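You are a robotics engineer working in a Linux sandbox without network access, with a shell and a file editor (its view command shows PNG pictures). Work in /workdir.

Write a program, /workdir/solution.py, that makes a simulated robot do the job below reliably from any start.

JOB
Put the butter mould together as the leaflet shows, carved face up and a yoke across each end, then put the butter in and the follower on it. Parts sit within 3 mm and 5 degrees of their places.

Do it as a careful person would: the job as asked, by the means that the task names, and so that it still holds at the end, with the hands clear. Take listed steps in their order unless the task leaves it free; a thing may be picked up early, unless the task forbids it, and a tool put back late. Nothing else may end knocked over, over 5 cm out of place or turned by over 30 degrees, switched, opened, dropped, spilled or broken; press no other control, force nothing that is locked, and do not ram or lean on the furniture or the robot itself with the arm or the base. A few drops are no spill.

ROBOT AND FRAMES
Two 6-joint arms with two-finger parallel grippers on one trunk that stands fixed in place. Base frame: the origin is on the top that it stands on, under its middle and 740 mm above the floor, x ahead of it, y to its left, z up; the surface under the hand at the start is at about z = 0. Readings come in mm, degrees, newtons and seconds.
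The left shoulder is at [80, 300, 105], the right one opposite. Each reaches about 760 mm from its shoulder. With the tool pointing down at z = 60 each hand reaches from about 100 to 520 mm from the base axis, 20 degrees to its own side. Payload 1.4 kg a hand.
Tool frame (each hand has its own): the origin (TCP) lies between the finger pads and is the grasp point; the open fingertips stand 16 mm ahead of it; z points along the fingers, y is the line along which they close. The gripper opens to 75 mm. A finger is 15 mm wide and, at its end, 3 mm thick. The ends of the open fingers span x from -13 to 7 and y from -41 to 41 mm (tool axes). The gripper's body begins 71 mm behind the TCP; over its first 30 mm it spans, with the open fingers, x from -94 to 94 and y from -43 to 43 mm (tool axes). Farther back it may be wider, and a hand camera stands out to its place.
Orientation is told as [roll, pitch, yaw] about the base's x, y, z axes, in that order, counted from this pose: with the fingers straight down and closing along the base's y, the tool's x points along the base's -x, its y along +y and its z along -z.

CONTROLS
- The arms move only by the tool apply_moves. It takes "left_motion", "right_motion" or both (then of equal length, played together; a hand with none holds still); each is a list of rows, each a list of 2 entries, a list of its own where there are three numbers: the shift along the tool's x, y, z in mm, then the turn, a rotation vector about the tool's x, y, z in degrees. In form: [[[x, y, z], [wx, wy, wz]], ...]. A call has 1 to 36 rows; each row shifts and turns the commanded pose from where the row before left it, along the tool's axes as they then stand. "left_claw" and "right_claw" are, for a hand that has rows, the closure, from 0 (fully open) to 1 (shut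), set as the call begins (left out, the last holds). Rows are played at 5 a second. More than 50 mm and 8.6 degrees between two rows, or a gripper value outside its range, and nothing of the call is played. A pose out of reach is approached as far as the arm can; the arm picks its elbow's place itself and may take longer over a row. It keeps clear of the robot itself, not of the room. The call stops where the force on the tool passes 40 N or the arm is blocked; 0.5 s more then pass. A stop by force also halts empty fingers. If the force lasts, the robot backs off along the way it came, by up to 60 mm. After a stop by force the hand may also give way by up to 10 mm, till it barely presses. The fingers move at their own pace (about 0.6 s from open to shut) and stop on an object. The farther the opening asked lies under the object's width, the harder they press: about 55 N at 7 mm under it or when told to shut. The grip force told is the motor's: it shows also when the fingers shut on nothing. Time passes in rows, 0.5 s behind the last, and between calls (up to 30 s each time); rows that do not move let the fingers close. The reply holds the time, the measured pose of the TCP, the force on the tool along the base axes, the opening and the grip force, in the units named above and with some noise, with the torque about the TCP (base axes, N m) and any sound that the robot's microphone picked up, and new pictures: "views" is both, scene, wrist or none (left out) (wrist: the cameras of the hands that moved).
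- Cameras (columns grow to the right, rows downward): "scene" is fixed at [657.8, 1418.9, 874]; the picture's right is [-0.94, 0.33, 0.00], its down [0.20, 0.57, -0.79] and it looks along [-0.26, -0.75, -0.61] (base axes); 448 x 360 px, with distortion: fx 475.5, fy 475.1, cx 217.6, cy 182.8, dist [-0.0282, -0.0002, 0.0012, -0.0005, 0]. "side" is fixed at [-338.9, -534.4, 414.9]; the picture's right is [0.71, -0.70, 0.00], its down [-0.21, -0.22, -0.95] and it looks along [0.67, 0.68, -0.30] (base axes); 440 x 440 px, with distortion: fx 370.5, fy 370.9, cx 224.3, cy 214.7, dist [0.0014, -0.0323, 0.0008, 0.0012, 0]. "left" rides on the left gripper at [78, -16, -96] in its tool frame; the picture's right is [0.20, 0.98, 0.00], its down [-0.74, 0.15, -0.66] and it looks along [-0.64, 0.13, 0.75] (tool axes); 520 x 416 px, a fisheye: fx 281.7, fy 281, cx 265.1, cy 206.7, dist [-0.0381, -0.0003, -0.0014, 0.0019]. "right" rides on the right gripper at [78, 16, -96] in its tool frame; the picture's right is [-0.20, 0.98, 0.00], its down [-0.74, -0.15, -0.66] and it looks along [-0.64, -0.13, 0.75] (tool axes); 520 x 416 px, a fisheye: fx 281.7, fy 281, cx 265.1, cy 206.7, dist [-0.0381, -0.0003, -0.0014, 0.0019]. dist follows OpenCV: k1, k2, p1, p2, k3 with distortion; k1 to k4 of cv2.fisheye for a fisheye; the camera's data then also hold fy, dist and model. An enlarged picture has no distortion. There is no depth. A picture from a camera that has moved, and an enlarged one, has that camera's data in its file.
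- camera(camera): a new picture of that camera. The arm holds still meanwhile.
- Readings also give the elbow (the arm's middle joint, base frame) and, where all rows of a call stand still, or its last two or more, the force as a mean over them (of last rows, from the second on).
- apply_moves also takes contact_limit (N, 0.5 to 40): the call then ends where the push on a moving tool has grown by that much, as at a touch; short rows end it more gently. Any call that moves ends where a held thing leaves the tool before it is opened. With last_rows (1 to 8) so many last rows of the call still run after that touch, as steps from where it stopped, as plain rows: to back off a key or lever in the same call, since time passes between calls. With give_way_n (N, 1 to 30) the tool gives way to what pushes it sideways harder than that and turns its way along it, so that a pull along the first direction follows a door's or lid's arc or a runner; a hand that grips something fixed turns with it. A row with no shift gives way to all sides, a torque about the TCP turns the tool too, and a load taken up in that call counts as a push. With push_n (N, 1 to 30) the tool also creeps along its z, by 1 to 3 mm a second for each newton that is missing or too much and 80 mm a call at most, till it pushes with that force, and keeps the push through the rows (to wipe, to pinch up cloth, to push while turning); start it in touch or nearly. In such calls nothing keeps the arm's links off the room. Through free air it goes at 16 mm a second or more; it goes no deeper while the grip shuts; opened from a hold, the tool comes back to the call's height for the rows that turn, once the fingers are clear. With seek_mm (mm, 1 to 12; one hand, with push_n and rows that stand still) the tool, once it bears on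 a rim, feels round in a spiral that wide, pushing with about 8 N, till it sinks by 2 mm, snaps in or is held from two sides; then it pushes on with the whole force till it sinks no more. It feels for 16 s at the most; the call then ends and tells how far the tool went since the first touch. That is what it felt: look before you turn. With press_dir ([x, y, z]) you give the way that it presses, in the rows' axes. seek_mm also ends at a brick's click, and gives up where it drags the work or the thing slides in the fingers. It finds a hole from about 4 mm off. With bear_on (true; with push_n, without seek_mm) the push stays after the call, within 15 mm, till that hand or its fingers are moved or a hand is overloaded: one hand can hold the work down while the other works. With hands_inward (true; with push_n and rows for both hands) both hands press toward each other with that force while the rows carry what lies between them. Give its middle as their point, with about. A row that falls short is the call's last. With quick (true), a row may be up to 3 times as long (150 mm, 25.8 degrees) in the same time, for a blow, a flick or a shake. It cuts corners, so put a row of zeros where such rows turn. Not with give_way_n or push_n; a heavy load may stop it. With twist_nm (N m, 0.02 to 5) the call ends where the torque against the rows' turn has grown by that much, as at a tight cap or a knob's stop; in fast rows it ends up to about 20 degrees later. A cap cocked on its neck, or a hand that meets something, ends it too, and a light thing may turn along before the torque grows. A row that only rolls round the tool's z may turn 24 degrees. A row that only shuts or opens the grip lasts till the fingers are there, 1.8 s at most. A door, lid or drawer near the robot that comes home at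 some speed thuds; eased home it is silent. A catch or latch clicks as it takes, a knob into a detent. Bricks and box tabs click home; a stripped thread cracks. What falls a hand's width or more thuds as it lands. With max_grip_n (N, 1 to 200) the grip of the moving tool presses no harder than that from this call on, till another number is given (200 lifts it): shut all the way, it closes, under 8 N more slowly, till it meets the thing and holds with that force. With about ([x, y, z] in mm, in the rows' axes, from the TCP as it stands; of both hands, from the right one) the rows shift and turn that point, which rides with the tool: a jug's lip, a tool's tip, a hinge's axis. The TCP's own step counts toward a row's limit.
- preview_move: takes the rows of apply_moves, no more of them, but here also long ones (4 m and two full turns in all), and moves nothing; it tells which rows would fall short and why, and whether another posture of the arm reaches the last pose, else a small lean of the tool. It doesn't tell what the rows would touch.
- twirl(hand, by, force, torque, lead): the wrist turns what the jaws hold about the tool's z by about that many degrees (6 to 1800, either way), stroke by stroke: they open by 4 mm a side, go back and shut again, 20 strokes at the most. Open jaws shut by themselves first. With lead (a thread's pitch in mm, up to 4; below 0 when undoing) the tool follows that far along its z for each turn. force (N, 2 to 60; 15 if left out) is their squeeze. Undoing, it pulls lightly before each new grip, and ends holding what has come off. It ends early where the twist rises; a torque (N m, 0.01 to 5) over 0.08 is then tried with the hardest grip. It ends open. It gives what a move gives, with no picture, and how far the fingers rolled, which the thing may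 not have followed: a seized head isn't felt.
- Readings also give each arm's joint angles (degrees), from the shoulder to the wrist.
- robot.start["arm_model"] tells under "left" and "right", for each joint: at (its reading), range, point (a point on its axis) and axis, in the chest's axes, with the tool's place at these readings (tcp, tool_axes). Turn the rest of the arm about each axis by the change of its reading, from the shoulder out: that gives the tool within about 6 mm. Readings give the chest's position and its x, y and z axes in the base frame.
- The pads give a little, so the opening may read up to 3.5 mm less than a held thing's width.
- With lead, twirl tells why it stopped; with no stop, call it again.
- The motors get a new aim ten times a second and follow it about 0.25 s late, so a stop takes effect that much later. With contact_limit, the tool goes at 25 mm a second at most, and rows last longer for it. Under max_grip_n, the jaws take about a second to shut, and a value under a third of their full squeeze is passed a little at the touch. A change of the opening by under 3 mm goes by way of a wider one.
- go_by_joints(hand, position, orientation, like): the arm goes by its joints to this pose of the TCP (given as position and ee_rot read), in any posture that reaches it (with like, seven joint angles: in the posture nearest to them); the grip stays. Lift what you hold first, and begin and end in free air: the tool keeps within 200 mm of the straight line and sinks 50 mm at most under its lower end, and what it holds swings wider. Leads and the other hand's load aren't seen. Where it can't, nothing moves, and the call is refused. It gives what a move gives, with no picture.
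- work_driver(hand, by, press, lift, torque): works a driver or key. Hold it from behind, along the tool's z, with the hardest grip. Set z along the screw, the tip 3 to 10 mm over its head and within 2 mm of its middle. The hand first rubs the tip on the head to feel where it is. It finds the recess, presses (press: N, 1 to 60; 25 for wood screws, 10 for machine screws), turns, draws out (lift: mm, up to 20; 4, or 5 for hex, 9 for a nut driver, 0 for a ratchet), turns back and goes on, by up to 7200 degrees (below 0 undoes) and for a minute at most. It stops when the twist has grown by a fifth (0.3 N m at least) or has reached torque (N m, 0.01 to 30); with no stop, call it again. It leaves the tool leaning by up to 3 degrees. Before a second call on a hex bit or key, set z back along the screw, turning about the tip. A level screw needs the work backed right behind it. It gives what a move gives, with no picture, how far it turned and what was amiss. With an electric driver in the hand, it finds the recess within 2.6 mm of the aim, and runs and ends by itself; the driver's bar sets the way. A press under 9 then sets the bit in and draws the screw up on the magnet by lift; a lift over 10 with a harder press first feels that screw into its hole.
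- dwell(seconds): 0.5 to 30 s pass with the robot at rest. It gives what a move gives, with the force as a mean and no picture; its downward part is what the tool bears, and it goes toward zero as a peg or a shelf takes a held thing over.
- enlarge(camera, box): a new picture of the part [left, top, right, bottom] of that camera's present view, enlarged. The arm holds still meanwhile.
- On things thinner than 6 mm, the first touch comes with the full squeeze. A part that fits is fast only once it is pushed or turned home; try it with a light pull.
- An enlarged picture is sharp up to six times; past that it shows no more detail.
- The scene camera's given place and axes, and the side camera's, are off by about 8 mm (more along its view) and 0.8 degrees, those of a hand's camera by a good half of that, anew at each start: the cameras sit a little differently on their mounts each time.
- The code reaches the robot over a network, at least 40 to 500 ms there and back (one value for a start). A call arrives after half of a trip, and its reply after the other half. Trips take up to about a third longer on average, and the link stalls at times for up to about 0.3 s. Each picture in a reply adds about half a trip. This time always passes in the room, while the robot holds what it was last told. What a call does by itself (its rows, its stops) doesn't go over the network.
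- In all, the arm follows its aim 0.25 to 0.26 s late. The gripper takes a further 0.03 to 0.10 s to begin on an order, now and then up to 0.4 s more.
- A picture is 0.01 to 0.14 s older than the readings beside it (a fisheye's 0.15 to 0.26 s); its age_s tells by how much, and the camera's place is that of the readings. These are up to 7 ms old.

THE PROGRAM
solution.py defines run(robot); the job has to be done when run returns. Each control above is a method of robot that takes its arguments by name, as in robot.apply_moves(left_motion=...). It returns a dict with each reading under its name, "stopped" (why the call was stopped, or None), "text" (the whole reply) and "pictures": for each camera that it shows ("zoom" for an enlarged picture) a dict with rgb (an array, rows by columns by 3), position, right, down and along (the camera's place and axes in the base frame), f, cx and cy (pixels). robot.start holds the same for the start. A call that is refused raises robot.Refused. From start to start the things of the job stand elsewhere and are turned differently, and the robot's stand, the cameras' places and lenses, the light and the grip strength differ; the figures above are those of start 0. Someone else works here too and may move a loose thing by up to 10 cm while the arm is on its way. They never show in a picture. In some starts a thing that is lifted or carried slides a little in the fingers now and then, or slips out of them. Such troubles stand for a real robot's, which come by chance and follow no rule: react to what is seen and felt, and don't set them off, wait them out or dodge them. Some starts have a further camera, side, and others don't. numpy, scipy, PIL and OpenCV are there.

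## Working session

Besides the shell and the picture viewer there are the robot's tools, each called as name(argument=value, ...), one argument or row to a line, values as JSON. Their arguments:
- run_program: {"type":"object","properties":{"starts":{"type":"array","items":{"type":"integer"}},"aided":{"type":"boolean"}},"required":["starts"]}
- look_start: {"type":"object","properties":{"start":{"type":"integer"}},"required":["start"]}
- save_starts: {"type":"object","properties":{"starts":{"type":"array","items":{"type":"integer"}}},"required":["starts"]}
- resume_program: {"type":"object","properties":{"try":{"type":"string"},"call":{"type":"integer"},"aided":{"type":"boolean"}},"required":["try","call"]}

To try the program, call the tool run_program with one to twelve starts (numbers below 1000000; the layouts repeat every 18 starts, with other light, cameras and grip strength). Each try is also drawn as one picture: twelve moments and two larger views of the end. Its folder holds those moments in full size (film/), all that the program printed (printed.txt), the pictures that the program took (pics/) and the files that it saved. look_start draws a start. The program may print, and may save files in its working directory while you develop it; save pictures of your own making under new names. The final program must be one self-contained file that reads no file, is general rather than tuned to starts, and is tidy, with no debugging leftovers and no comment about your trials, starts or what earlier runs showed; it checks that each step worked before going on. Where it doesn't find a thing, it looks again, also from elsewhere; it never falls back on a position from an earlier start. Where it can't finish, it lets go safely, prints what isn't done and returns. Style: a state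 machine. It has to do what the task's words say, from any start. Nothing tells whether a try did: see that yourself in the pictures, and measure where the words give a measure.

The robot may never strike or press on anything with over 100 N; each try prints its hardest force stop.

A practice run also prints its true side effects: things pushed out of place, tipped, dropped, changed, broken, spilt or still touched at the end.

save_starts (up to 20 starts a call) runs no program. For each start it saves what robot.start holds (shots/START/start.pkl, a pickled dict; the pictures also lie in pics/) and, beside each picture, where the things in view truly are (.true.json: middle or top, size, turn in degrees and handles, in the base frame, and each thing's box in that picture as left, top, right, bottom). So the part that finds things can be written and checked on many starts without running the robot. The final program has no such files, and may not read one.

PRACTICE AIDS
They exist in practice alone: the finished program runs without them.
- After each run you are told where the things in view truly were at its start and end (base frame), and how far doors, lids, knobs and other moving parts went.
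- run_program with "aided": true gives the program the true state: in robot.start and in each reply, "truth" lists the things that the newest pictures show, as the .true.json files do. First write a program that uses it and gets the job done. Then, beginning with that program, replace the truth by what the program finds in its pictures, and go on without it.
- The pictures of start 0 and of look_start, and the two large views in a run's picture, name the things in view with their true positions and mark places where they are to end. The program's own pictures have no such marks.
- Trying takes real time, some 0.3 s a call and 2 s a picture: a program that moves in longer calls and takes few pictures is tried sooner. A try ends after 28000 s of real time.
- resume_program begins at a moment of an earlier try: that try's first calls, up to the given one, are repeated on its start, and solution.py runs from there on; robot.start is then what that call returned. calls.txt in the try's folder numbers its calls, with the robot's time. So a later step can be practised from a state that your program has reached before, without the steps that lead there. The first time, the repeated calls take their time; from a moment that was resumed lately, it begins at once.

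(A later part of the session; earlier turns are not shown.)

View /tmp/show.png

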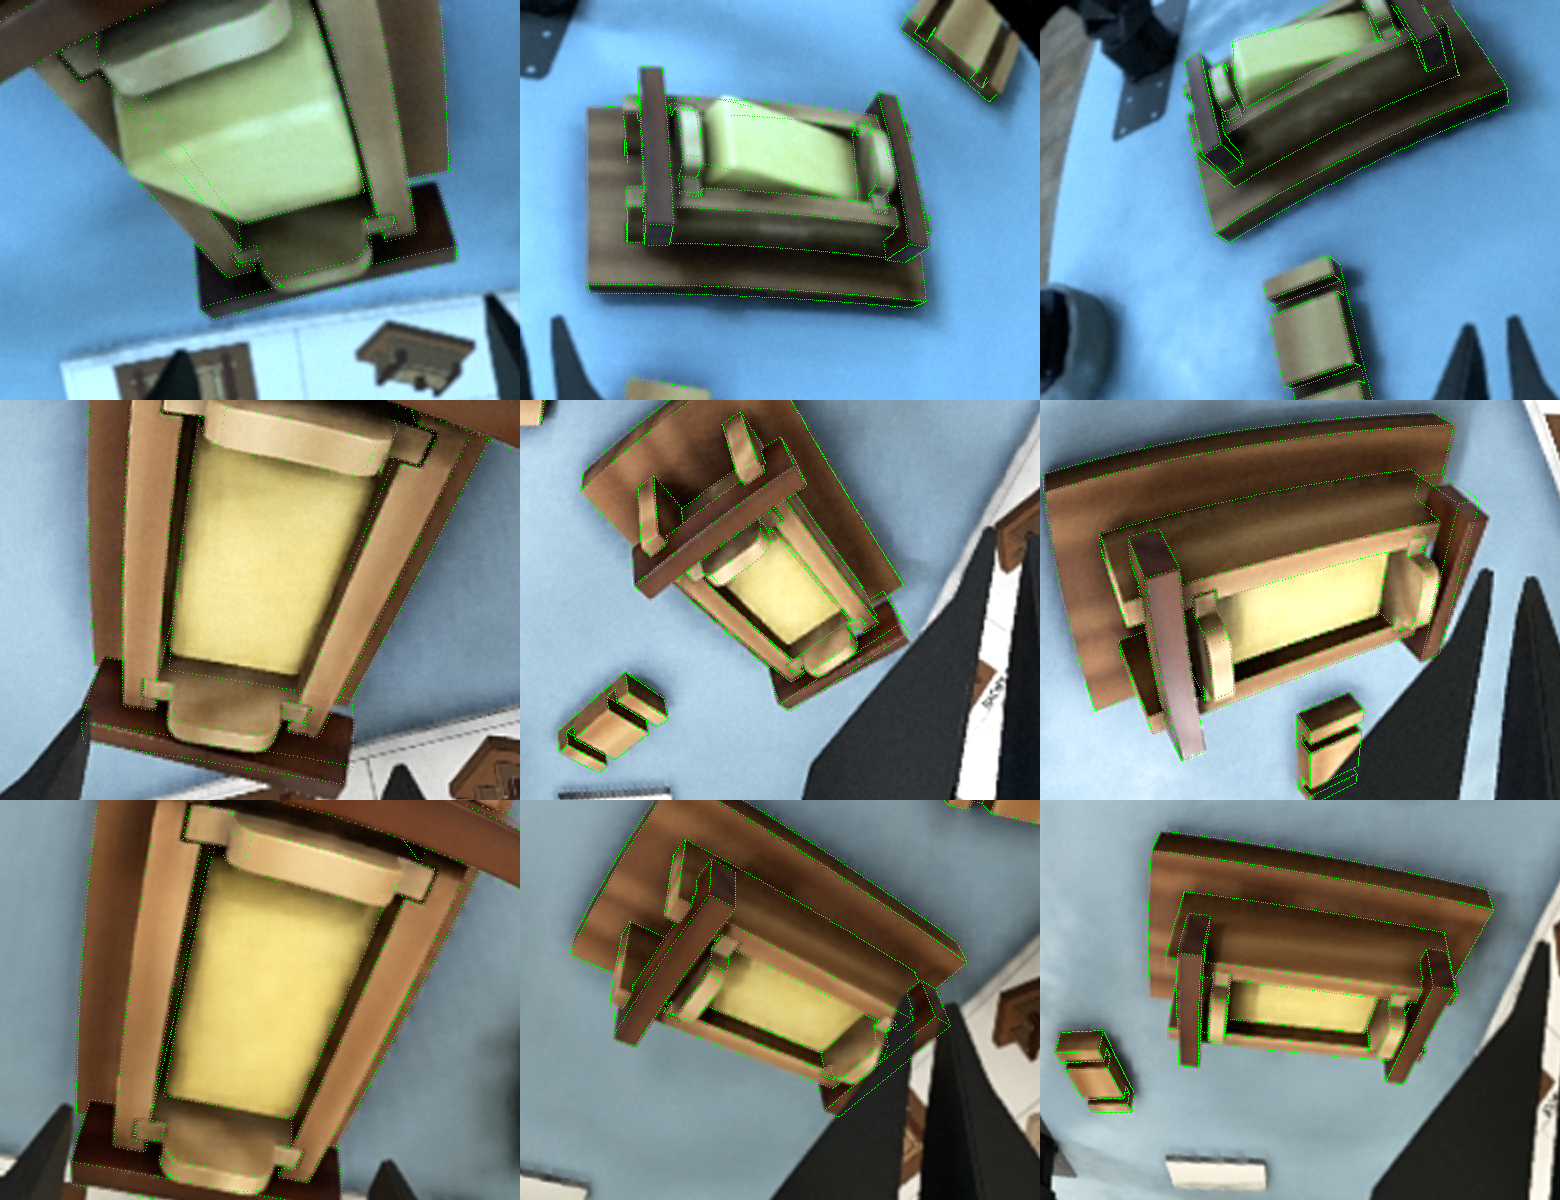

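```bash
cd /workdir; wc -l src/*.py; ls dev; ls -d runs/* 2>/dev/null | tail -5; ls
```

```text
   203 src/a_geometry.py
   127 src/b_things.py
    73 src/c_kinematics.py
   246 src/d_vision.py
   184 src/d_vision2.py
    93 src/e_belief.py
   196 src/f_arm.py
   178 src/g_scene.py
   316 src/h_plan.py
    63 src/i_search.py
   438 src/j_job.py
  2117 total
_all.py
anch.py
anch2.py
anch3.py
anch4.py
armfit.py
bench.pkl
bench.py
bfound.pkl
build.py
c_kin.py
cams.py
det.py
drops.py
dropshow.py
edges.py
exp1.py
exp2.py
exp3.py
exp4.py
fallen.py
feas.py
feas2.py
fing.py
fing2.py
fit1.pkl
fit1.py
fit2.py
found.pkl
hue1.py
hue2.py
ins.py
insp.py
kin0.py
lag.py
layouts.py
lib.py
m1.png
m2.png
mkbench.py
mkposes.py
mock0.py
mock1.py
mock2.py
mont.py
poses.py
replay.py
right1.py
right2.py
scen.py
scenes0.png
scenes1.png
sets.py
show.py
survey1.py
t1.py
t2.py
t3.py
topview.py
trace.py
v0.py
watch.py
runs/016_start303
runs/016_start304
runs/016_start305
runs/016_start306
runs/016_start307
dev
pics
runs
shots
solution.py
src
start0
```

```bash
cd /workdir; cat src/j_job.py | head -420
```

```text
# ---------------------------------------------------------------- setting a part into its seat

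BITE = 3.5      # how far below the rim the leading corner is led, so that the part bears lightly on the rim


class Fitting:
    """Brings a held part into its seat. A corner goes in first and feels for the walls, and then the part is righted."""

    def __init__(self, scene, plan, attempt=0):
        self.scene, self.plan, self.arm, self.leads = scene, plan, plan.arm, plan.part.kind.leads
        outward = np.sign(plan.goal[:2, 3] @ plan.goal[:2, :2])
        corners = itertools.product(*([way * lead.outward] if lead.outward else [1, -1] for way, lead in zip(outward, self.leads)))
        rated = sorted(((self.arm.solve(self.waiting(corner))[1], corner) for corner in corners), reverse=True)
        self.corner = rated[attempt % max(sum(room > 2 for room, _ in rated), 1)][1]
        self.trim, self.target = np.zeros(3), None

    def seat(self):
        return self.scene.base.pose() @ self.plan.goal

    def aim(self, height, shifts=(0, 0), tilts=(0, 0), corner=None, swivel=0):
        """The tool's pose with the leading corner so high above its seat and so far beyond its walls."""
        corner = corner or self.corner
        part = self.seat() @ flat(*np.multiply(corner, shifts), height, swivel)
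        for axis, way, lead, tilt in zip((X, Y), corner, self.leads, tilts):
            edge = pose(way * lead.half * axis + lead.level * Z)
            part = part @ edge @ turn(np.cross(Z, axis), way * tilt) @ inverse(edge)
        return part @ inverse(self.plan.part.local)

    def waiting(self, corner=None):
        along, across = self.leads
        return self.aim(along.rim + HOVER, (-along.back, -across.back), (along.tilt, across.tilt), corner)

    def height(self):
        return (inverse(self.seat()) @ self.plan.part.pose())[2, 3]

    def lead(self, wanted, pace, rounds=1):
        """Moves on from the last target. Where the soft joints leave the part behind, the target is set farther."""
        middle = apply(self.plan.part.local, self.leads[1].level * Z)
        for _ in range(rounds):
            start, self.target = self.target, pose(self.trim) @ wanted
            self.arm.glide([self.target], pace, start)
            behind = (apply(wanted, middle) - apply(self.arm.tool.pose(), middle)) * (1, 1, 0)
            if np.linalg.norm(behind) < 0.9:
                return
            self.trim = np.clip(self.trim + 0.8 * behind, -6, 6)

    def rub(self, radius):
        """Feels round in a spiral, bearing lightly on whatever holds the part up, so that it may drop in."""
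        height, phases = self.height() - 2.5, np.linspace(0, 1, 25)
        self.trim, start = np.zeros(3), self.target
        spiral = [self.aim(height, radius * np.sin(np.pi * phase) ** 0.5 * rot(Z * 6 * np.pi * phase)[:2, 0], swivel=np.sin(10 * np.pi * phase))
                  for phase in phases[:-1]]
        self.target = spiral[-1]
        self.arm.glide(spiral, 6, start)

    def lower(self, height):
        """Goes straight down, and gives up where the part stays held up."""
        radii = [6, 4.5]
        for level in np.linspace(self.height(), height, 2 + int(abs(self.height() - height) / 10))[1:]:
            self.trim /= 2
            self.lead(self.aim(level), 3)
            while self.height() > max(level + 3.5, 2.2):
                if not radii:
                    raise Setback(f"the {self.plan.part.kind.name} did not go in")
                self.rub(radii.pop())
                self.lead(self.aim(level), 3)

    def run(self):
        (along, across), drop = self.leads, self.plan.part.kind.drop
        first, second = along.rim - BITE, across.rim - BITE
        tilted, rolled = (along.tilt, across.tilt), (0, across.tilt)
        push = along.push / 2 if first == second else 0
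        self.lead(self.aim(first, (-along.back, -across.back), tilted), 3)
        self.lead(self.aim(first, (along.push, -across.back), tilted), 1.5, 3)
        self.lead(self.aim(first, (along.push, -across.back), rolled), 1.5)
        self.lead(self.aim(second, (push, -across.back), rolled), 3)
        self.lead(self.aim(second, (push, across.push), rolled), 1.5, 4)
        self.lead(self.aim(second, (push, across.push)), 2.5, 3)
        self.lead(self.aim(second - 2, (push, across.push / 2)), 2.5)
        self.lower(drop or -2.5)
        if drop:
            self.lead(self.aim(drop), 1.5, 4)


# ---------------------------------------------------------------- the job

PATIENCE = 14   # setbacks in a row after which the job is given up


State = Enum("State", "SEARCH CHOOSE CALIBRATE APPROACH DRAG GRIP OFFER RECEIVE CARRY INSERT SET_DOWN RELEASE INSPECT RECOVER FINISH DONE")


class Job:
    """Each state is a method that does one step, checks it and names the next state."""

    def __init__(self, robot):
        self.robot, self.scene = robot, Scene(robot)
        self.planner = Planner(self.scene)
        self.lookout = Lookout(self.scene, self.planner)
        self.arm, self.plan, self.onward = self.scene.arms[0], None, None
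        self.looks = 0          # in the present search
        self.attempts = 0       # with the present grip
        self.setbacks = 0       # since a part last went into its place
        for arm in self.scene.arms:
            self.scene.study(arm)

    def run(self):
        state = State.SEARCH
        for _ in range(900):
            try:
                state = getattr(self, state.name.lower())()
            except (Setback, self.robot.Refused) as trouble:
                print(f"{state.name.lower()}: {trouble}")
                self.setbacks += 1
                state = State.DONE if state is State.FINISH else State.RECOVER if self.setbacks < PATIENCE + 4 else State.FINISH
            if state is State.DONE:
                return
        self.finish()

    # ------------------------------------------------------------ helpers

    def go(self, arm, joints, **options):
        way = self.planner.way(arm, joints, arm.load(), theirs=self.scene.other(arm).joints)
        if way is None:
            raise Setback(f"there is no clear way for the {arm.hand} arm")
        arm.travel(way, **options)

    def park(self, arm):
        if np.abs(arm.joints - arm.rest).max() > 5:
            self.go(arm, arm.rest)

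    def use(self, arm):
        self.arm = arm
        self.park(self.scene.other(arm))

    def look_around(self, arms, *focus):
        view = self.lookout.next_view(arms, self.arm)
        if view is None:
            return []
        self.use(view[0])
        self.arm.travel(view[1], opening=None if self.arm.held else NARROW, look=True)
        return self.scene.study(self.arm, *focus)

    def waiting_parts(self):
        """The parts of the kind that the leaflet has next."""
        for kind in LEAFLET_ORDER:
            parts = [thing for thing in self.scene.things if thing.kind is kind and thing.seat is None]
            if parts:
                return parts
        return []

    def missing(self, thing, fallen_at=None):
        """Starts a search for a thing that is not where it was, or for the holder that has gone with it."""
        if fallen_at is None and isinstance(thing.parent, Thing):
            thing, fallen_at = (thing.parent, None) if thing.parent.lost else (thing, thing.pose()[:3, 3])
        self.scene.lose(thing, fallen_at)
        self.lookout.suspect(thing.pose()[:3, 3])
        self.looks = 0
        return State.SEARCH

    def check_hold(self):
        """Looks how the part sits in the hand, and gives all that was seen."""
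        arm, part = self.arm, self.arm.held
        seen = self.scene.study(arm)
        if not arm.clasps(self.plan.width) or part not in seen:
            self.scene.belief.loosen(part, SLID)
            raise Setback(f"the {part.kind.name} is not in the hand as it should be")
        return seen

    def sits(self, part):
        """Whether the part is in a seat. If so, it is booked there."""
        for seat, goal in self.scene.free_seats(part.kind):
            error = inverse(self.scene.base.pose() @ goal) @ part.pose()
            if np.linalg.norm(apply(error, part.shape.middle) - part.shape.middle) < 3 and np.linalg.norm(to_twist(error)[3:]) < 5 * DEG:
                self.scene.belief.place(part, self.scene.base, goal, FLAT_ON_TOP)
                part.seat, part.fallen, self.setbacks = seat, False, 0
                return True
        return False

    # ------------------------------------------------------------ states

    def search(self):
        scene = self.scene
        lost = [thing for thing in scene.things if thing.lost]
        needed = [thing for thing in lost if not thing.kind.rack or scene.riders(thing)]
        if not lost or self.looks >= (24 if needed else 3):
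            return State.CARRY if self.plan and self.plan.arm.held else State.CHOOSE
        vanished = [part for thing in needed if thing.local is not None for part in [thing, *scene.riders(thing)] if part.kind.seats]
        if self.looks == 9 and vanished and not scene.base.lost and not scene.strays():
            return self.missing(vanished[0], vanished[0].pose()[:3, 3])
        self.looks += 1
        self.look_around([self.arm] if self.arm.held and self.looks < 6 else scene.arms)
        for part in scene.strays():
            if len(scene.snapshots) >= 3 and not scene.find_fallen(part) and len(scene.snapshots) > 9:
                self.looks = 24
        return State.SEARCH

    def choose(self):
        self.plan, self.attempts, parts = None, 0, self.waiting_parts()
        if not parts or self.setbacks >= PATIENCE:
            return State.FINISH
        for stray in self.scene.strays():
            self.setbacks += PATIENCE // 3
            return self.missing(stray)
        name, parts = parts[0].kind.name, [part for part in parts if self.scene.known(part)]
        if not parts or self.scene.base.lost:
            self.looks, self.setbacks = 0, self.setbacks + PATIENCE // 3
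            self.lookout.begin()
            raise Setback(f"the {'base' if parts else name} has not been found")
        fallen = [part for part in parts if part.fallen]
        if any(map(self.sits, fallen)):
            return State.CHOOSE
        self.plan = (self.planner.choose(fallen) or self.planner.choose([part for part in parts if not part.fallen])
                     or next(filter(None, map(self.planner.drag, fallen)), None))
        if self.plan is None:
            self.lookout.suspect(parts[0].pose()[:3, 3])
            self.look_around(self.scene.arms)
            raise Setback(f"there is no way to take the {name} to its place")
        return State.CALIBRATE

    def calibrate(self):
        """An arm whose camera has seen little is not known well enough to grip. It takes a look at the base first."""
        self.lookout.suspect(self.scene.base.pose()[:3, 3])
        for arm in [self.scene.other(self.plan.arm)] * self.plan.righting + [self.plan.arm]:
            for _ in range(3):
                if arm.landmarks < 2:
                    self.look_around([arm])
        return State.APPROACH

    def approach(self):
        plan, scene = self.plan, self.scene
        arm, part, before = plan.arm, plan.part, plan.part.pose()
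        self.use(arm)
        above = self.planner.aloft(arm, arm.solve(before @ plan.grip)[0], hand_points(WIDEST))
        self.go(arm, above, opening=plan.opening, look=True)
        scene.study(arm)
        for thing in (part, scene.base):
            if not scene.known(thing):
                return self.missing(thing)
        if np.linalg.norm(part.pose()[:3, 3] - before[:3, 3]) > 20:
            return State.CHOOSE
        if plan.dragging:
            return State.DRAG
        if not plan.righting:
            self.plan = self.planner.best(part, part.pose(), [(plan.seat, plan.goal)], [arm])
        return State.GRIP if self.plan else State.CHOOSE

    def drag(self):
        """Presses lightly on the part and draws it along. Where it has got to is then looked at anew."""
        arm, plan = self.arm, self.plan
        first, last = plan.part.pose() @ plan.grip, plan.goal @ plan.grip
        arm.travel([arm.solve(raised(first, 20))[0]], 25)
        arm.settle(raised(first, 12))
        arm.glide([raised(first, -4), raised(last, -4), raised(last, 25)], 5)
        self.setbacks += 2
        return self.missing(plan.part, plan.goal[:3, 3])

    def grip(self):
        """Comes down along the faces that the pads are to take, with a last look on the way."""
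        arm, plan, scene = self.arm, self.plan, self.scene
        part, before = plan.part, plan.part.pose()
        across = (before @ plan.grip)[:3, 1]
        up = unit(Z - across[2] * across)
        lift = (apply(before, part.shape.corners) @ up).max() + 8 - (apply(before @ plan.grip, finger_points(plan.width)) @ up).min()
        arm.travel([arm.solve(pose(lift * up) @ before @ plan.grip)[0]], 25, opening=plan.opening, look=True)
        if part.parent:
            scene.belief.loosen(part, spread([2, 0, 0], [1, 0, 0]))
        if part not in scene.study(arm, part):
            return self.missing(part)
        if np.linalg.norm(part.pose()[:3, 3] - before[:3, 3]) > 10:
            return State.CHOOSE
        taking = part.pose() @ plan.grip
        if part.fallen or plan.opening < plan.width + 14:
            arm.settle(pose((lift - 3) * up) @ taking)
        arm.glide([pose((lift - 3) * up) @ taking, taking], 7)
        arm.grip(0, part.kind.squeeze)
        if not arm.clasps(plan.width):
            raise Setback(f"the fingers did not close on the {part.kind.name}")
        if part.parent:
            scene.belief.loosen(part.parent, NUDGED)
        scene.attach(part, arm.tool, GRIPPED)
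        arm.held = part
        arm.glide([raised(arm.tool.pose(), 24)], 7)
        return State.CARRY

    def offer(self):
        """Holds the part out to the other hand."""
        giver, part = self.arm, self.plan.part
        giver.travel([self.planner.aloft(giver, giver.joints, giver.load())], look=True)
        self.check_hold()
        self.onward = self.planner.handover(giver, self.plan.width)
        if self.onward is None:
            return State.SET_DOWN
        self.go(giver, giver.solve(self.onward.goal @ inverse(part.local))[0], pace=30)
        self.scene.belief.loosen(giver.linkage, np.diag(JOINT_DOUBT ** 2) / 4)
        giver.landmarks = 0
        return State.RECEIVE

    def receive(self):
        """The other hand takes the part, and only then the first lets go."""
        giver, plan, scene = self.arm, self.onward, self.scene
        taker, part = plan.arm, plan.part
        self.go(taker, taker.solve(backed(part.pose() @ plan.grip, 70))[0], opening=plan.opening, look=True)
        scene.study(taker, part)
        taker.glide([backed(part.pose() @ plan.grip, 42)], look=True)
        if part not in scene.study(taker, part):
            raise Setback(f"the {taker.hand} hand does not see the {part.kind.name} where it is held out")
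        taker.settle(backed(part.pose() @ plan.grip, 36))
        taker.glide([part.pose() @ plan.grip], 5)
        taker.grip(0, part.kind.squeeze)
        if not taker.clasps(plan.width):
            raise Setback(f"the {taker.hand} hand did not close on the {part.kind.name}")
        scene.attach(part, taker.tool, GRIPPED + SLID / 9)
        giver.held, taker.held, width = None, part, self.plan.width
        plan.seat, plan.goal = self.scene.free_seats(part.kind)[0]
        self.arm, self.plan, self.onward, self.attempts = taker, plan, None, 0
        giver.grip(min(width + 14, WIDEST))
        giver.glide([backed(giver.tool.pose(), 35)], 6)
        return State.CARRY

    def carry(self):
        arm, part, scene = self.plan.arm, self.plan.part, self.scene
        self.use(arm)
        if self.attempts > 4 or self.setbacks >= PATIENCE or scene.base.lost:
            return State.SET_DOWN
        if self.plan.seat is None:
            return State.OFFER if self.plan.righting else State.SET_DOWN
        plan = (self.planner.best(part, None, [(self.plan.seat, self.plan.goal)], [arm])
                or self.planner.best(part, None, self.scene.free_seats(part.kind), [arm]))
        if plan is None:
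            return State.SET_DOWN
        self.plan, before = plan, Fitting(scene, plan, self.attempts).waiting()
        self.go(arm, self.planner.aloft(arm, arm.solve(before)[0], arm.load()), look=True)
        if scene.base not in self.check_hold():
            return self.missing(scene.base)
        if np.linalg.norm(Fitting(scene, plan, self.attempts).waiting()[:3, 3] - before[:3, 3]) > 30:
            return State.CARRY
        return State.INSERT

    def insert(self):
        arm, scene = self.arm, self.scene
        fitting = Fitting(scene, self.plan, self.attempts)
        arm.travel([arm.solve(raised(fitting.waiting(), 4))[0]], 25, look=True)
        if scene.base not in self.check_hold():
            raise Setback("the base is not where it was")
        arm.settle(fitting.waiting())
        try:
            fitting.run()
        finally:
            scene.belief.loosen(scene.base, NUDGED)
            scene.belief.loosen(self.plan.part, SLID / 25)
        return State.RELEASE

    def set_down(self):
        arm, plan, part = self.arm, self.plan, self.plan.part
        if plan.seat is not None or plan.goal is None or self.attempts:
            self.planner.failures.append(plan)
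            way_out = self.planner.to_table(arm, not plan.righting)
            if way_out is None:
                raise Setback(f"there is no free spot for the {part.kind.name}")
            plan.seat, plan.goal = None, way_out.goal
        self.go(arm, arm.solve(raised(plan.goal, 20) @ inverse(part.local))[0], look=True)
        self.scene.study(arm)
        arm.glide([raised(plan.goal, -2) @ inverse(part.local)], 4)
        return State.RELEASE

    def release(self):
        arm, plan, part, scene = self.arm, self.plan, self.plan.part, self.scene
        tips = apply(arm.tool.pose(), finger_points(arm.opening))[:, 2].min()
        top = apply(part.pose(), part.shape.corners)[:, 2].max()
        arm.glide([arm.tool.pose()])
        arm.held, part.fallen = None, plan.righting
        if plan.seat is None:
            scene.attach(part, None, spread([2, 2, 1], [0.5, 0.5, 2]))
        else:
            scene.belief.place(part, scene.base, plan.goal, LET_GO)
        arm.grip(plan.width + (5 if part.kind is YOKE else 14))
        arm.glide([raised(arm.tool.pose(), top - tips + 8)], 7)
        return State.CHOOSE if plan.seat is None else State.INSPECT

    def inspect(self):
        """Looks from two sides whether the part sits, and afresh from elsewhere if it does not seem to."""
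        arm, part, scene = self.arm, self.plan.part, self.scene
        arm.travel([self.planner.aloft(arm, arm.solve(raised(arm.tool.pose(), 15))[0], arm.load())], opening=WIDEST, look=True)
        views = [part in scene.study(arm, part)]
        self.lookout.suspect(part.pose()[:3, 3])
        for look in range(4):
            if look == 2:
                scene.belief.place(part, scene.base, self.plan.goal, LET_GO)
                views = []
            views.append(part in self.look_around(scene.arms, part))
            if sum(views) > 1 and self.sits(part):
                return State.SEARCH
        self.setbacks += 1
        print(f"inspect: the {part.kind.name} does not sit in its place")
        if not any(views):
            return self.missing(part, part.pose()[:3, 3])
        scene.attach(part, None, spread(1.5, 1.5))
        part.fallen = True
        return State.SEARCH

    def recover(self):
        """Gets the hands clear after a setback, and goes on with what is still held."""
        arm, other, plan = self.arm, self.scene.other(self.arm), self.plan
        self.attempts += 1
        if self.onward:
            self.planner.failures.append(self.onward)
            self.onward = None
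        if np.linalg.norm(other.tool.pose()[:3, 3] - arm.tool.pose()[:3, 3]) < 110:
            other.grip(min(other.opening + 14, WIDEST))
            other.glide([backed(other.tool.pose(), 35)], 6)
        if arm.held and arm.clasps(plan.width):
            low = apply(arm.held.pose(), arm.held.shape.corners)[:, 2].min()
            if plan.seat is not None and np.linalg.norm((self.scene.base.pose() @ plan.goal - arm.held.pose())[:2, 3]) < 25:
                arm.glide([raised(arm.tool.pose(), max(plan.goal[2, 3] + arm.held.kind.leads[0].rim + HOVER - low, 0))], 7)
            return State.CARRY
        part, place, arm.held = arm.held, arm.moment_ago(), None
        if part:
```

```bash
cd /workdir; sed -n 420,440p src/j_job.py; cat src/f_arm.py src/g_scene.py
```

```text
        if part:
            self.missing(part, place)
        elif plan:
            self.planner.failures.append(plan)
        self.plan = None
        arm.grip(min(arm.opening + 20, WIDEST))
        arm.travel([self.planner.aloft(arm, arm.joints, arm.load())], 15)
        return State.SEARCH

    def finish(self):
        left = [thing.kind.name for thing in self.scene.things if thing.kind.seats and thing.seat is None]
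        print("Not in place: " + ", ".join(left) if left else "The mould is together, with the butter and the follower in it.")
        for arm in self.scene.arms:
            self.park(arm)
        return State.DONE


def run(robot):
    Job(robot).run()


# ---------------------------------------------------------------- an arm

JOINT_DOUBT = np.array([0.5, 0.6, 0.9, 2.3, 2.3, 2.5])     # degrees between a joint and its reading
WOBBLE = spread(1.0, 0.22)      # what steady offsets leave unexplained of the tool's pose
FRICTION = np.array([0.17, 0.28, 0.3, 0.45, 0.5, 0.55])    # degrees by which a moving joint trails its command
WIDEST = 75


class Setback(Exception):
    """A step did not go as planned."""


def surface_points(shape, spacing):
    """Points over a shape's surface, about so far apart."""
    lattice = box(*(np.linspace(a, b, int((b - a) / spacing) + 2) for a, b in zip(shape.low, shape.high)))
    depth = shape.distance(lattice)
    return np.vstack([lattice[(depth > -spacing / 2) & (depth < 0.01)], shape.points[::int(spacing / 3)], shape.corners])


FINGER_POINTS = surface_points(FINGERS[1], 7)
BODY_POINTS = np.vstack([surface_points(PALM, 18), surface_points(CAMERA_CASE, 18)])


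def finger_points(opening):
    finger = FINGER_POINTS + (0, opening / 2, 0)
    return np.vstack([finger, finger * (1, -1, 1)])


def hand_points(opening):
    return np.vstack([finger_points(opening), BODY_POINTS])


def hub(joints):
    """The posture with the same swivel and roll in which the hand is high up and drawn in."""
    return joints * (1, 0, 0, 0, 0, 1) + (0, -8, 78, 72, 90, 0)


class Arm:
    """Moves one arm through joint readings, and keeps its frames in the belief up to date."""

    def __init__(self, robot, belief, hand):
        self.robot, self.belief, self.hand = robot, belief, hand
        self.kinematics = Kinematics(robot.start, hand)
        self.rest = hub(np.array([55 * np.sign(self.kinematics.foot[1]) * self.kinematics.signs[0], 0, 0, 0, 0, 0]))
        self.foot, self.linkage, self.tool, self.camera = Frame(), Linkage(self.kinematics), Frame(), Frame()
        self.command = self.reading = tool_reading(robot.start, hand)
        self.held, self.calibrated = None, False
        self.trail = [self.command]     # the poses of the last call
        self.landmarks = 0      # how often its camera has measured a large thing
        self.shot = robot.start["pictures"][hand]
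        self.lens = Lens(self.shot)
        axes = Rotation.from_matrix(np.column_stack([self.shot[way] for way in ("right", "down", "along")]))
        belief.place(self.foot, None, np.eye(4), spread(20, 0.5))
        belief.place(self.linkage, self.foot, self.reading, np.diag(JOINT_DOUBT ** 2))
        belief.place(self.tool, self.linkage, np.eye(4), WOBBLE)
        belief.place(self.camera, self.tool, inverse(self.reading) @ pose(self.shot["position"], axes.as_matrix()), spread(5, 0.45))
        self.note(robot.start)
        belief.fuse(self.linkage, belief.ground, Fit(self.reading, spread(1, 0), np.zeros(6), 1), spread([2, 2, 3], 0))

    @property
    def joints(self):
        return self.linkage.readings

    def note(self, reply):
        reading = tool_reading(reply, self.hand)
        moved = to_twist(inverse(self.reading) @ reading)
        keep = np.exp(-np.linalg.norm(moved * (1, 1, 1, 200, 200, 200)) / 250)
        self.belief.loosen(self.tool, (1 - keep ** 2) * WOBBLE, keep)
        self.tool.local = from_twist(keep * to_twist(self.tool.local))
        self.reading, self.opening = reading, reply[self.hand + "_grip_width"]
        self.linkage.readings = self.kinematics.solve(reading)[0]
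        self.linkage.nudge(0)
        self.shot = (reply.get("pictures") or {}).get(self.hand)

    def solve(self, T):
        """The joint readings at which the tool truly stands at T, and the room left to the limits."""
        return self.kinematics.solve(inverse(self.foot.local) @ T @ inverse(self.tool.local), self.linkage.offsets)

    def tool_at(self, joints):
        return self.foot.local @ self.kinematics.tool(joints + self.linkage.offsets) @ self.tool.local

    def steps(self, waypoints, pace):
        """Poses to command along straight lines between the joint waypoints, at most pace mm apart."""
        poses = []
        for a, b in zip(waypoints, waypoints[1:]):
            probes = [self.kinematics.tool(q) for q in np.linspace(a, b, 7)]
            moves = np.array([to_twist(inverse(A) @ B) for A, B in zip(probes, probes[1:])]) * 6
            shift, swing = np.linalg.norm(moves[:, :3], axis=1).max(), np.linalg.norm(moves[:, 3:], axis=1).max()
            count = int(np.ceil(max(shift / pace, swing / DEG / min(pace / 4, 7.5), 1e-9)))
            poses += [self.kinematics.tool(q) for q in np.linspace(a, b, count + 1)[1:]]
        return poses

    @staticmethod
    def rows(poses):
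        twists = [to_twist(inverse(A) @ B) for A, B in zip(poses, poses[1:])]
        return [[twist[:3].tolist(), (twist[3:] / DEG).tolist()] for twist in twists]

    def may_stand_at(self, T):
        """Asks the robot whether the hand would keep clear of its body all round this pose."""
        now, goal = self.kinematics.solve(self.command)[0], self.solve(T)[0]
        path = np.vstack([np.linspace(a, b, 7)[1:] for a, b in ((now, hub(now)), (hub(now), hub(goal)), (hub(goal), goal))])
        poses = [self.command, *map(self.kinematics.tool, path)]
        poses += [pose(3 * way) @ poses[-1] for way in (X, Y, -X, -Y)]
        reply = self.robot.preview_move(**{self.hand + "_motion": self.rows(poses)})
        return not re.search(rf"\b(?:{'|'.join(map(str, range(len(path), len(poses))))})\b", reply["text"].split("(")[0])

    def play(self, poses, opening=None, look=False, **options):
        """Commands the poses, one a row. Raises a Setback where the arm is stopped or falls short."""
        if opening is not None:
            options[self.hand + "_claw"] = float(np.clip(1 - opening / WIDEST, 0, 1))
        poses = list(poses) or [self.command]
        poses += poses[-1:] * (2 if look else 0)
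        for first in range(0, len(poses), 36):
            part = poses[first:first + 36]
            self.trail = [self.command] + part
            options[self.hand + "_motion"] = self.rows(self.trail)
            reply = self.robot.apply_moves(views="wrist" if look and first + 36 >= len(poses) else "none", **options)
            self.command = part[-1]
            self.note(reply)
            trouble = reply["stopped"] or next((key for key in reply if "out of reach" in key), None)
            if trouble:
                self.command = self.reading
                raise Setback(f"the {self.hand} arm was stopped: {trouble}")

    def travel(self, waypoints, pace=40, **options):
        """Goes through free air. A command that has come to lie far from the reading is set back onto it."""
        self.play(self.steps([self.kinematics.solve(self.command)[0], *waypoints], pace), **options)
        lead = to_twist(inverse(self.reading) @ self.command)
        if np.linalg.norm(lead[:3]) > 7 or np.linalg.norm(lead[3:]) > 3 * DEG:
            self.command = self.reading

    def glide(self, targets, pace=8, start=None, **options):
        """Leads the tool along straight lines through the poses, each joint commanded ahead by its friction."""
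        here = self.tool.pose() if start is None else start
        joints, poses = self.solve(here)[0], []
        lead = np.clip(self.kinematics.solve(self.command)[0] - joints, -FRICTION, FRICTION)
        for target in targets:
            twist = to_twist(inverse(here) @ target)
            count = 1 + int(max(np.linalg.norm(twist[:3]), 2 * np.linalg.norm(twist[3:]) / DEG) / pace)
            for share in np.linspace(0, 1, count + 1)[1:]:
                following, room = self.solve(here @ from_twist(share * twist))
                if room < -3:
                    raise Setback(f"the {self.hand} arm cannot reach that far")
                lead, joints = np.clip(lead + 3 * (following - joints), -FRICTION, FRICTION), following
                poses.append(self.kinematics.tool(np.clip(joints + lead, *(self.kinematics.limits + (0.3, -0.3)).T)))
            here = target
        self.play(poses, **options)

    def settle(self, T, **options):
        """Comes to rest at the pose by a dying tremor, which leaves no joint stuck short of its command."""
        patterns = np.array(list(itertools.product((1, -1), repeat=6))) * FRICTION
        calmest = patterns[np.linalg.norm(patterns @ self.kinematics.jacobian(self.joints).T * (1, 1, 2, 90, 90, 90), axis=1).argmin()]
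        tremor = np.outer(np.linspace(3.4, 0.7, 12) * (-1) ** np.arange(12), calmest)
        joints = np.clip(self.solve(T)[0] + np.pad(tremor, ((0, 2), (0, 0))), *(self.kinematics.limits + (0.3, -0.3)).T)
        self.play([*self.steps([self.kinematics.solve(self.command)[0], joints[0]], 15), *map(self.kinematics.tool, joints[1:])], **options)
        self.command = self.command @ from_twist(0.7 * to_twist(inverse(self.command) @ self.reading))

    def grip(self, opening, squeeze=200):
        self.play([self.command] * 3, opening, max_grip_n=squeeze)

    def clasps(self, width):
        return abs(self.opening - width + 1.5) < 3.5

    def moment_ago(self):
        """Where the hand was half a second before its last call ended."""
        places = np.array(self.trail)[:, :3, 3]
        return places[max(np.linalg.norm(places - self.reading[:3, 3], axis=1).argmin() - 3, 0)]

    def limbs(self, joints):
        """Points along the middle of its links."""
        links = self.kinematics.chain(joints)[1]
        return np.linspace(links[1:4], links[2:5], 6).reshape(-1, 3)

    def load(self):
        """Points on the hand and on what it holds, in the tool's axes."""
        held = [apply(self.held.local, np.vstack([self.held.shape.corners, self.held.shape.points[::12]]))] if self.held else []
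        return np.vstack([hand_points(self.opening), *held])

    def picture(self):
        """The picture from where the arm stands. The fingers in it tell where the camera sits."""
        if self.shot is None:
            self.note(self.robot.camera(camera=self.hand))
        if not self.calibrated and self.opening > 60:
            expected, covariance = self.belief.expect(self.tool, self.camera)
            roots = Shape.of(box((-94, 9), (-70, 70), (-101, -42)))
            picture = Picture(self.shot["rgb"], self.lens, self.lens.clear_view([(roots, expected)]))
            fit = picture.fit(Shape.joined(finger_solids(self.opening)), expected, covariance, dark=True)
            if fit and fit.quality > 0.6:
                self.belief.fuse(self.tool, self.camera, fit, spread(0.4, 0.5))
                self.calibrated = True
        return Picture(self.shot["rgb"], self.lens, self.clear_view(self.opening))

    def clear_view(self, opening):
        return self.lens.clear_view(hand_solids(opening, inverse(self.camera.local))[:3])


# ---------------------------------------------------------------- the scene

FIT_NOISE = spread(0.25, 0.12)
FLAT_ON_TOP = spread([0.6, 0.6, 0.3], [0.3, 0.3, 0.5])      # a part in its holder or on its seat
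NUDGED = spread([1.5, 1.5, 0], [0, 0, 0.8])                 # a thing on the table after it was touched
SHIFTED = spread([9, 9, 0], [0, 0, 6])                      # one that has been pushed
LET_GO = spread(2, 2)                                       # a part that has been let go over its seat
ASTRAY = spread(4, 4)                                       # one that has missed it
SLID = spread([4, 0.5, 4], [1, 6, 1])                       # a part that has slid between the pads
GRIPPED = spread([0.5, 2, 0.5], [2, 0.5, 2])                # one on which they have just closed


class Thing(Frame):
    def __init__(self, kind):
        self.kind, self.shape = kind, kind.shape
        self.lost = True        # its place is not known, or it is no longer there
        self.fallen = False     # it may lie anyhow
        self.seat = None        # the number of the seat that it has been put on


class Scene:
    """Finds the things in the hands' pictures and keeps track of them."""

    def __init__(self, robot):
        self.belief, self.table = Belief(), Tabletop()
        self.arms = [Arm(robot, self.belief, hand) for hand in HANDS]
        self.base = Thing(BASE)
        self.things = [self.base]
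        for kind in (SIDE_HOLDER, END_HOLDER):
            holder = Thing(kind)
            self.things.append(holder)
            for place in kind.rack[1]:
                self.things.append(Thing(kind.rack[0]))
                self.things[-1].lost = False
                self.belief.place(self.things[-1], holder, place, FLAT_ON_TOP)
        self.things += [Thing(kind) for kind in (PRINT, FOLLOWER, BUTTER, YOKE, YOKE)]
        self.snapshots, self.eye = [], Frame()      # pictures since a part fell, and a frame for their cameras

    def other(self, arm):
        return self.arms[arm is self.arms[0]]

    def strays(self):
        """Fallen parts that have yet to be found. They may hide other things."""
        return [thing for thing in self.things if thing.lost and thing.fallen]

    def known(self, thing):
        return not any(getattr(link, "lost", False) for link in thing.lineage())

    def riders(self, thing):
        return [other for other in self.things if other.parent is thing and not other.lost]

    def bulk(self, thing):
        """Its shape with all that stands in it."""
        return Shape.joined([(thing.shape, np.eye(4))] + [(rider.shape, rider.local) for rider in self.riders(thing)])

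    def solids(self, viewer=np.eye(4), without=()):
        return [(thing.shape, inverse(viewer) @ thing.pose()) for thing in self.things if self.known(thing) and thing not in without]

    def track(self, picture, arm, thing):
        """Refines the pose of a thing with its riders. False if it is not there; None if it is out of view."""
        shape, group = self.bulk(thing), [thing, *self.riders(thing)]
        other = self.other(arm)
        others = self.solids(arm.camera.pose(), group) + hand_solids(other.opening, inverse(arm.camera.pose()) @ other.tool.pose())
        expected, covariance = self.belief.expect(thing, arm.camera)
        points = apply(expected, shape.points[::5])
        hidden = first_hits(others, unit(points))[0] < np.linalg.norm(points, axis=1) - 15
        in_view = np.mean(picture.shows(points) & ~hidden)
        doubt, distance = np.sqrt(np.trace(covariance[:3, :3])), np.linalg.norm(expected[:3, 3])
        if in_view < np.interp(doubt, (4, 12), (0.15, 0.6)) or distance > 300 + 2.5 * shape.radius:
            return None
        leeway = SLID if thing is arm.held else ASTRAY if thing.parent or thing.fallen else SHIFTED
        covariance = 1.5 * covariance + spread(0.7, 0.3)
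        fit = picture.fit(shape, expected, covariance, others)
        if fit is None:
            return None
        if fit.quality < 0.8:
            second = picture.fit(shape, expected, covariance + leeway + spread(2, 0), others)
            if second and second.quality > max(fit.quality + 0.08, 0.6):
                fit = second
        if fit.quality < (0.7 if self.strays() else 0.5) or picture.colour(shape, fit.pose, others)[0] < 0.6:
            return False if in_view > 0.5 and not self.strays() else None
        noise = FIT_NOISE * (3 if len(group) > 1 else 1)
        for frame, doubt in ((thing, leeway), (arm.linkage, np.diag(JOINT_DOUBT ** 2) / 4)):
            if self.belief.surprise(thing, arm.camera, fit, noise) > 3.5:
                self.belief.loosen(frame, doubt)
        self.belief.fuse(thing, arm.camera, fit, noise)
        arm.landmarks += thing.kind in (BASE, SIDE_HOLDER) and in_view > 0.3
        return True

    def detect(self, picture, arm, thing, overhead):
        """Looks for a lost thing anywhere on the table in this picture."""
        shape, camera = self.bulk(thing), arm.camera.pose()
        lying = spread([8, 8, 5], [7, 7, 6]) if thing.kind is BUTTER else spread([8, 8, 0.3], [0.2, 0.2, 6])
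        viewing = self.belief.expect(self.belief.ground, arm.camera)[1]
        others, fits = self.solids(camera), []
        for T in overhead.spot(shape)[:3]:
            if picture.resembles(thing.kind, shape, inverse(camera) @ T, others):
                carry = adjoint(inverse(T))
                fit = picture.fit(shape, inverse(camera) @ T, lying + carry @ viewing @ carry.T, others)
                if fit and fit.quality > 0.62 and picture.resembles(thing.kind, shape, fit.pose, others) and picture.knob(thing.kind, fit.pose) >= 0:
                    fits.append((fit, T))
        if fits:
            fit, T = max(fits, key=lambda entry: entry[0].quality)
            seen = camera @ fit.pose
            self.belief.place(thing, None, flat(*seen[:2, 3], 0, yaw_of(seen)), lying + spread([40, 40, 0], [0, 0, 10]))
            self.belief.fuse(thing, arm.camera, fit, 3 * FIT_NOISE)
            thing.lost = False
        return bool(fits)

    def free_seats(self, kind):
        """The numbers of the seats that are left for parts of this kind, each with a pose on the base."""
        taken = [thing.seat for thing in self.things if thing.kind is kind]
        return [(seat, goal) for seat, goals in enumerate(kind.seats) if seat not in taken for goal in goals]

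    def find_fallen(self, part):
        """Looks for a fallen part in the last pictures together: the more there have been, the wider and more leniently."""
        views, more = [Clues(*snapshot, self.solids()) for snapshot in self.snapshots[-5:]], len(self.snapshots) - 3
        back = self.table.limit[np.abs(Tabletop.YS - part.local[1, 3]) < 120].min(initial=650) + 15
        hints = [self.base.pose() @ goal for _, goal in self.free_seats(part.kind)]
        found = locate(part.kind, views, part.local, 60 + 15 * more, back, hints, max(0.78 - 0.03 * more, 0.66))
        if found:
            self.belief.place(part, None, found[0], spread(6, 6))
            for view, fit in zip(views, found[1]):
                if fit and fit.quality > 0.6:
                    self.belief.place(self.eye, None, view.camera, spread(1.5, 0.3))
                    self.belief.fuse(part, self.eye, fit, FIT_NOISE)
            self.bed(part)
            part.lost = False
        return bool(found)

    def bed(self, part):
        """A fallen part that is about as low as the table rests on it, and lies flat unless it clearly leans."""
        T, shape, doubt = part.pose(), part.shape, spread(2, 1.5)
        if lowest(shape, T[None])[0] < 5:
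            levelled = T @ poses_from(Rotation.align_vectors([T[2, :3]], [nearest_axis(T[2, :3])])[0].as_matrix()[None], shape.middle, 0)[0]
            if np.abs(apply(T, shape.corners) - apply(levelled, shape.corners)).max() < 3.2:
                T, doubt = levelled, spread([2, 2, 0.3], [0.3, 0.3, 1.5])
            T = raised(T, -lowest(shape, T[None])[0])
        carry = adjoint(pose(rotation=T[:3, :3].T))
        self.belief.place(part, None, T, carry @ doubt @ carry.T)

    def lose(self, thing, fallen_at=None):
        """Notes that a thing is not where it was, and where it may have fallen."""
        if fallen_at is not None:
            self.belief.place(thing, None, pose(fallen_at, thing.pose()[:3, :3]), ASTRAY)
            thing.fallen, thing.seat = True, None
        thing.lost = True
        if thing.fallen:
            self.snapshots = []

    def attach(self, thing, parent, doubt):
        """From now on the thing moves with this parent."""
        self.belief.place(thing, parent, inverse(parent.pose()) @ thing.pose() if parent else thing.pose(), doubt)

    def study(self, arm, *focus):
        """Tracks what stands on the table, what is held and what is in focus, and looks for what is lost. Gives what it saw."""
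        picture = arm.picture()
        standing = [thing for thing in self.things if thing.parent is None and not thing.lost]
        struck = [rider for thing in standing for rider in self.riders(thing)] if self.strays() else []
        seen = []
        for thing in dict.fromkeys(filter(None, [*standing, *struck, arm.held, *focus])):
            found = self.known(thing) and self.track(picture, arm, thing)
            if found:
                seen.append(thing)
            elif found is False and thing in standing:
                self.lose(thing)
        self.snapshots += [(picture, arm.camera.pose())] * bool(self.strays())
        overhead = None
        for thing in self.things:
            if thing.lost and not thing.fallen:
                overhead = overhead or Overhead(picture, arm.camera.pose(), self.solids(arm.camera.pose()))
                if self.detect(picture, arm, thing, overhead):
                    overhead = None
                    seen.append(thing)
        self.table.learn(picture, arm.camera.pose(), self.solids(arm.camera.pose()))
        return seen
```

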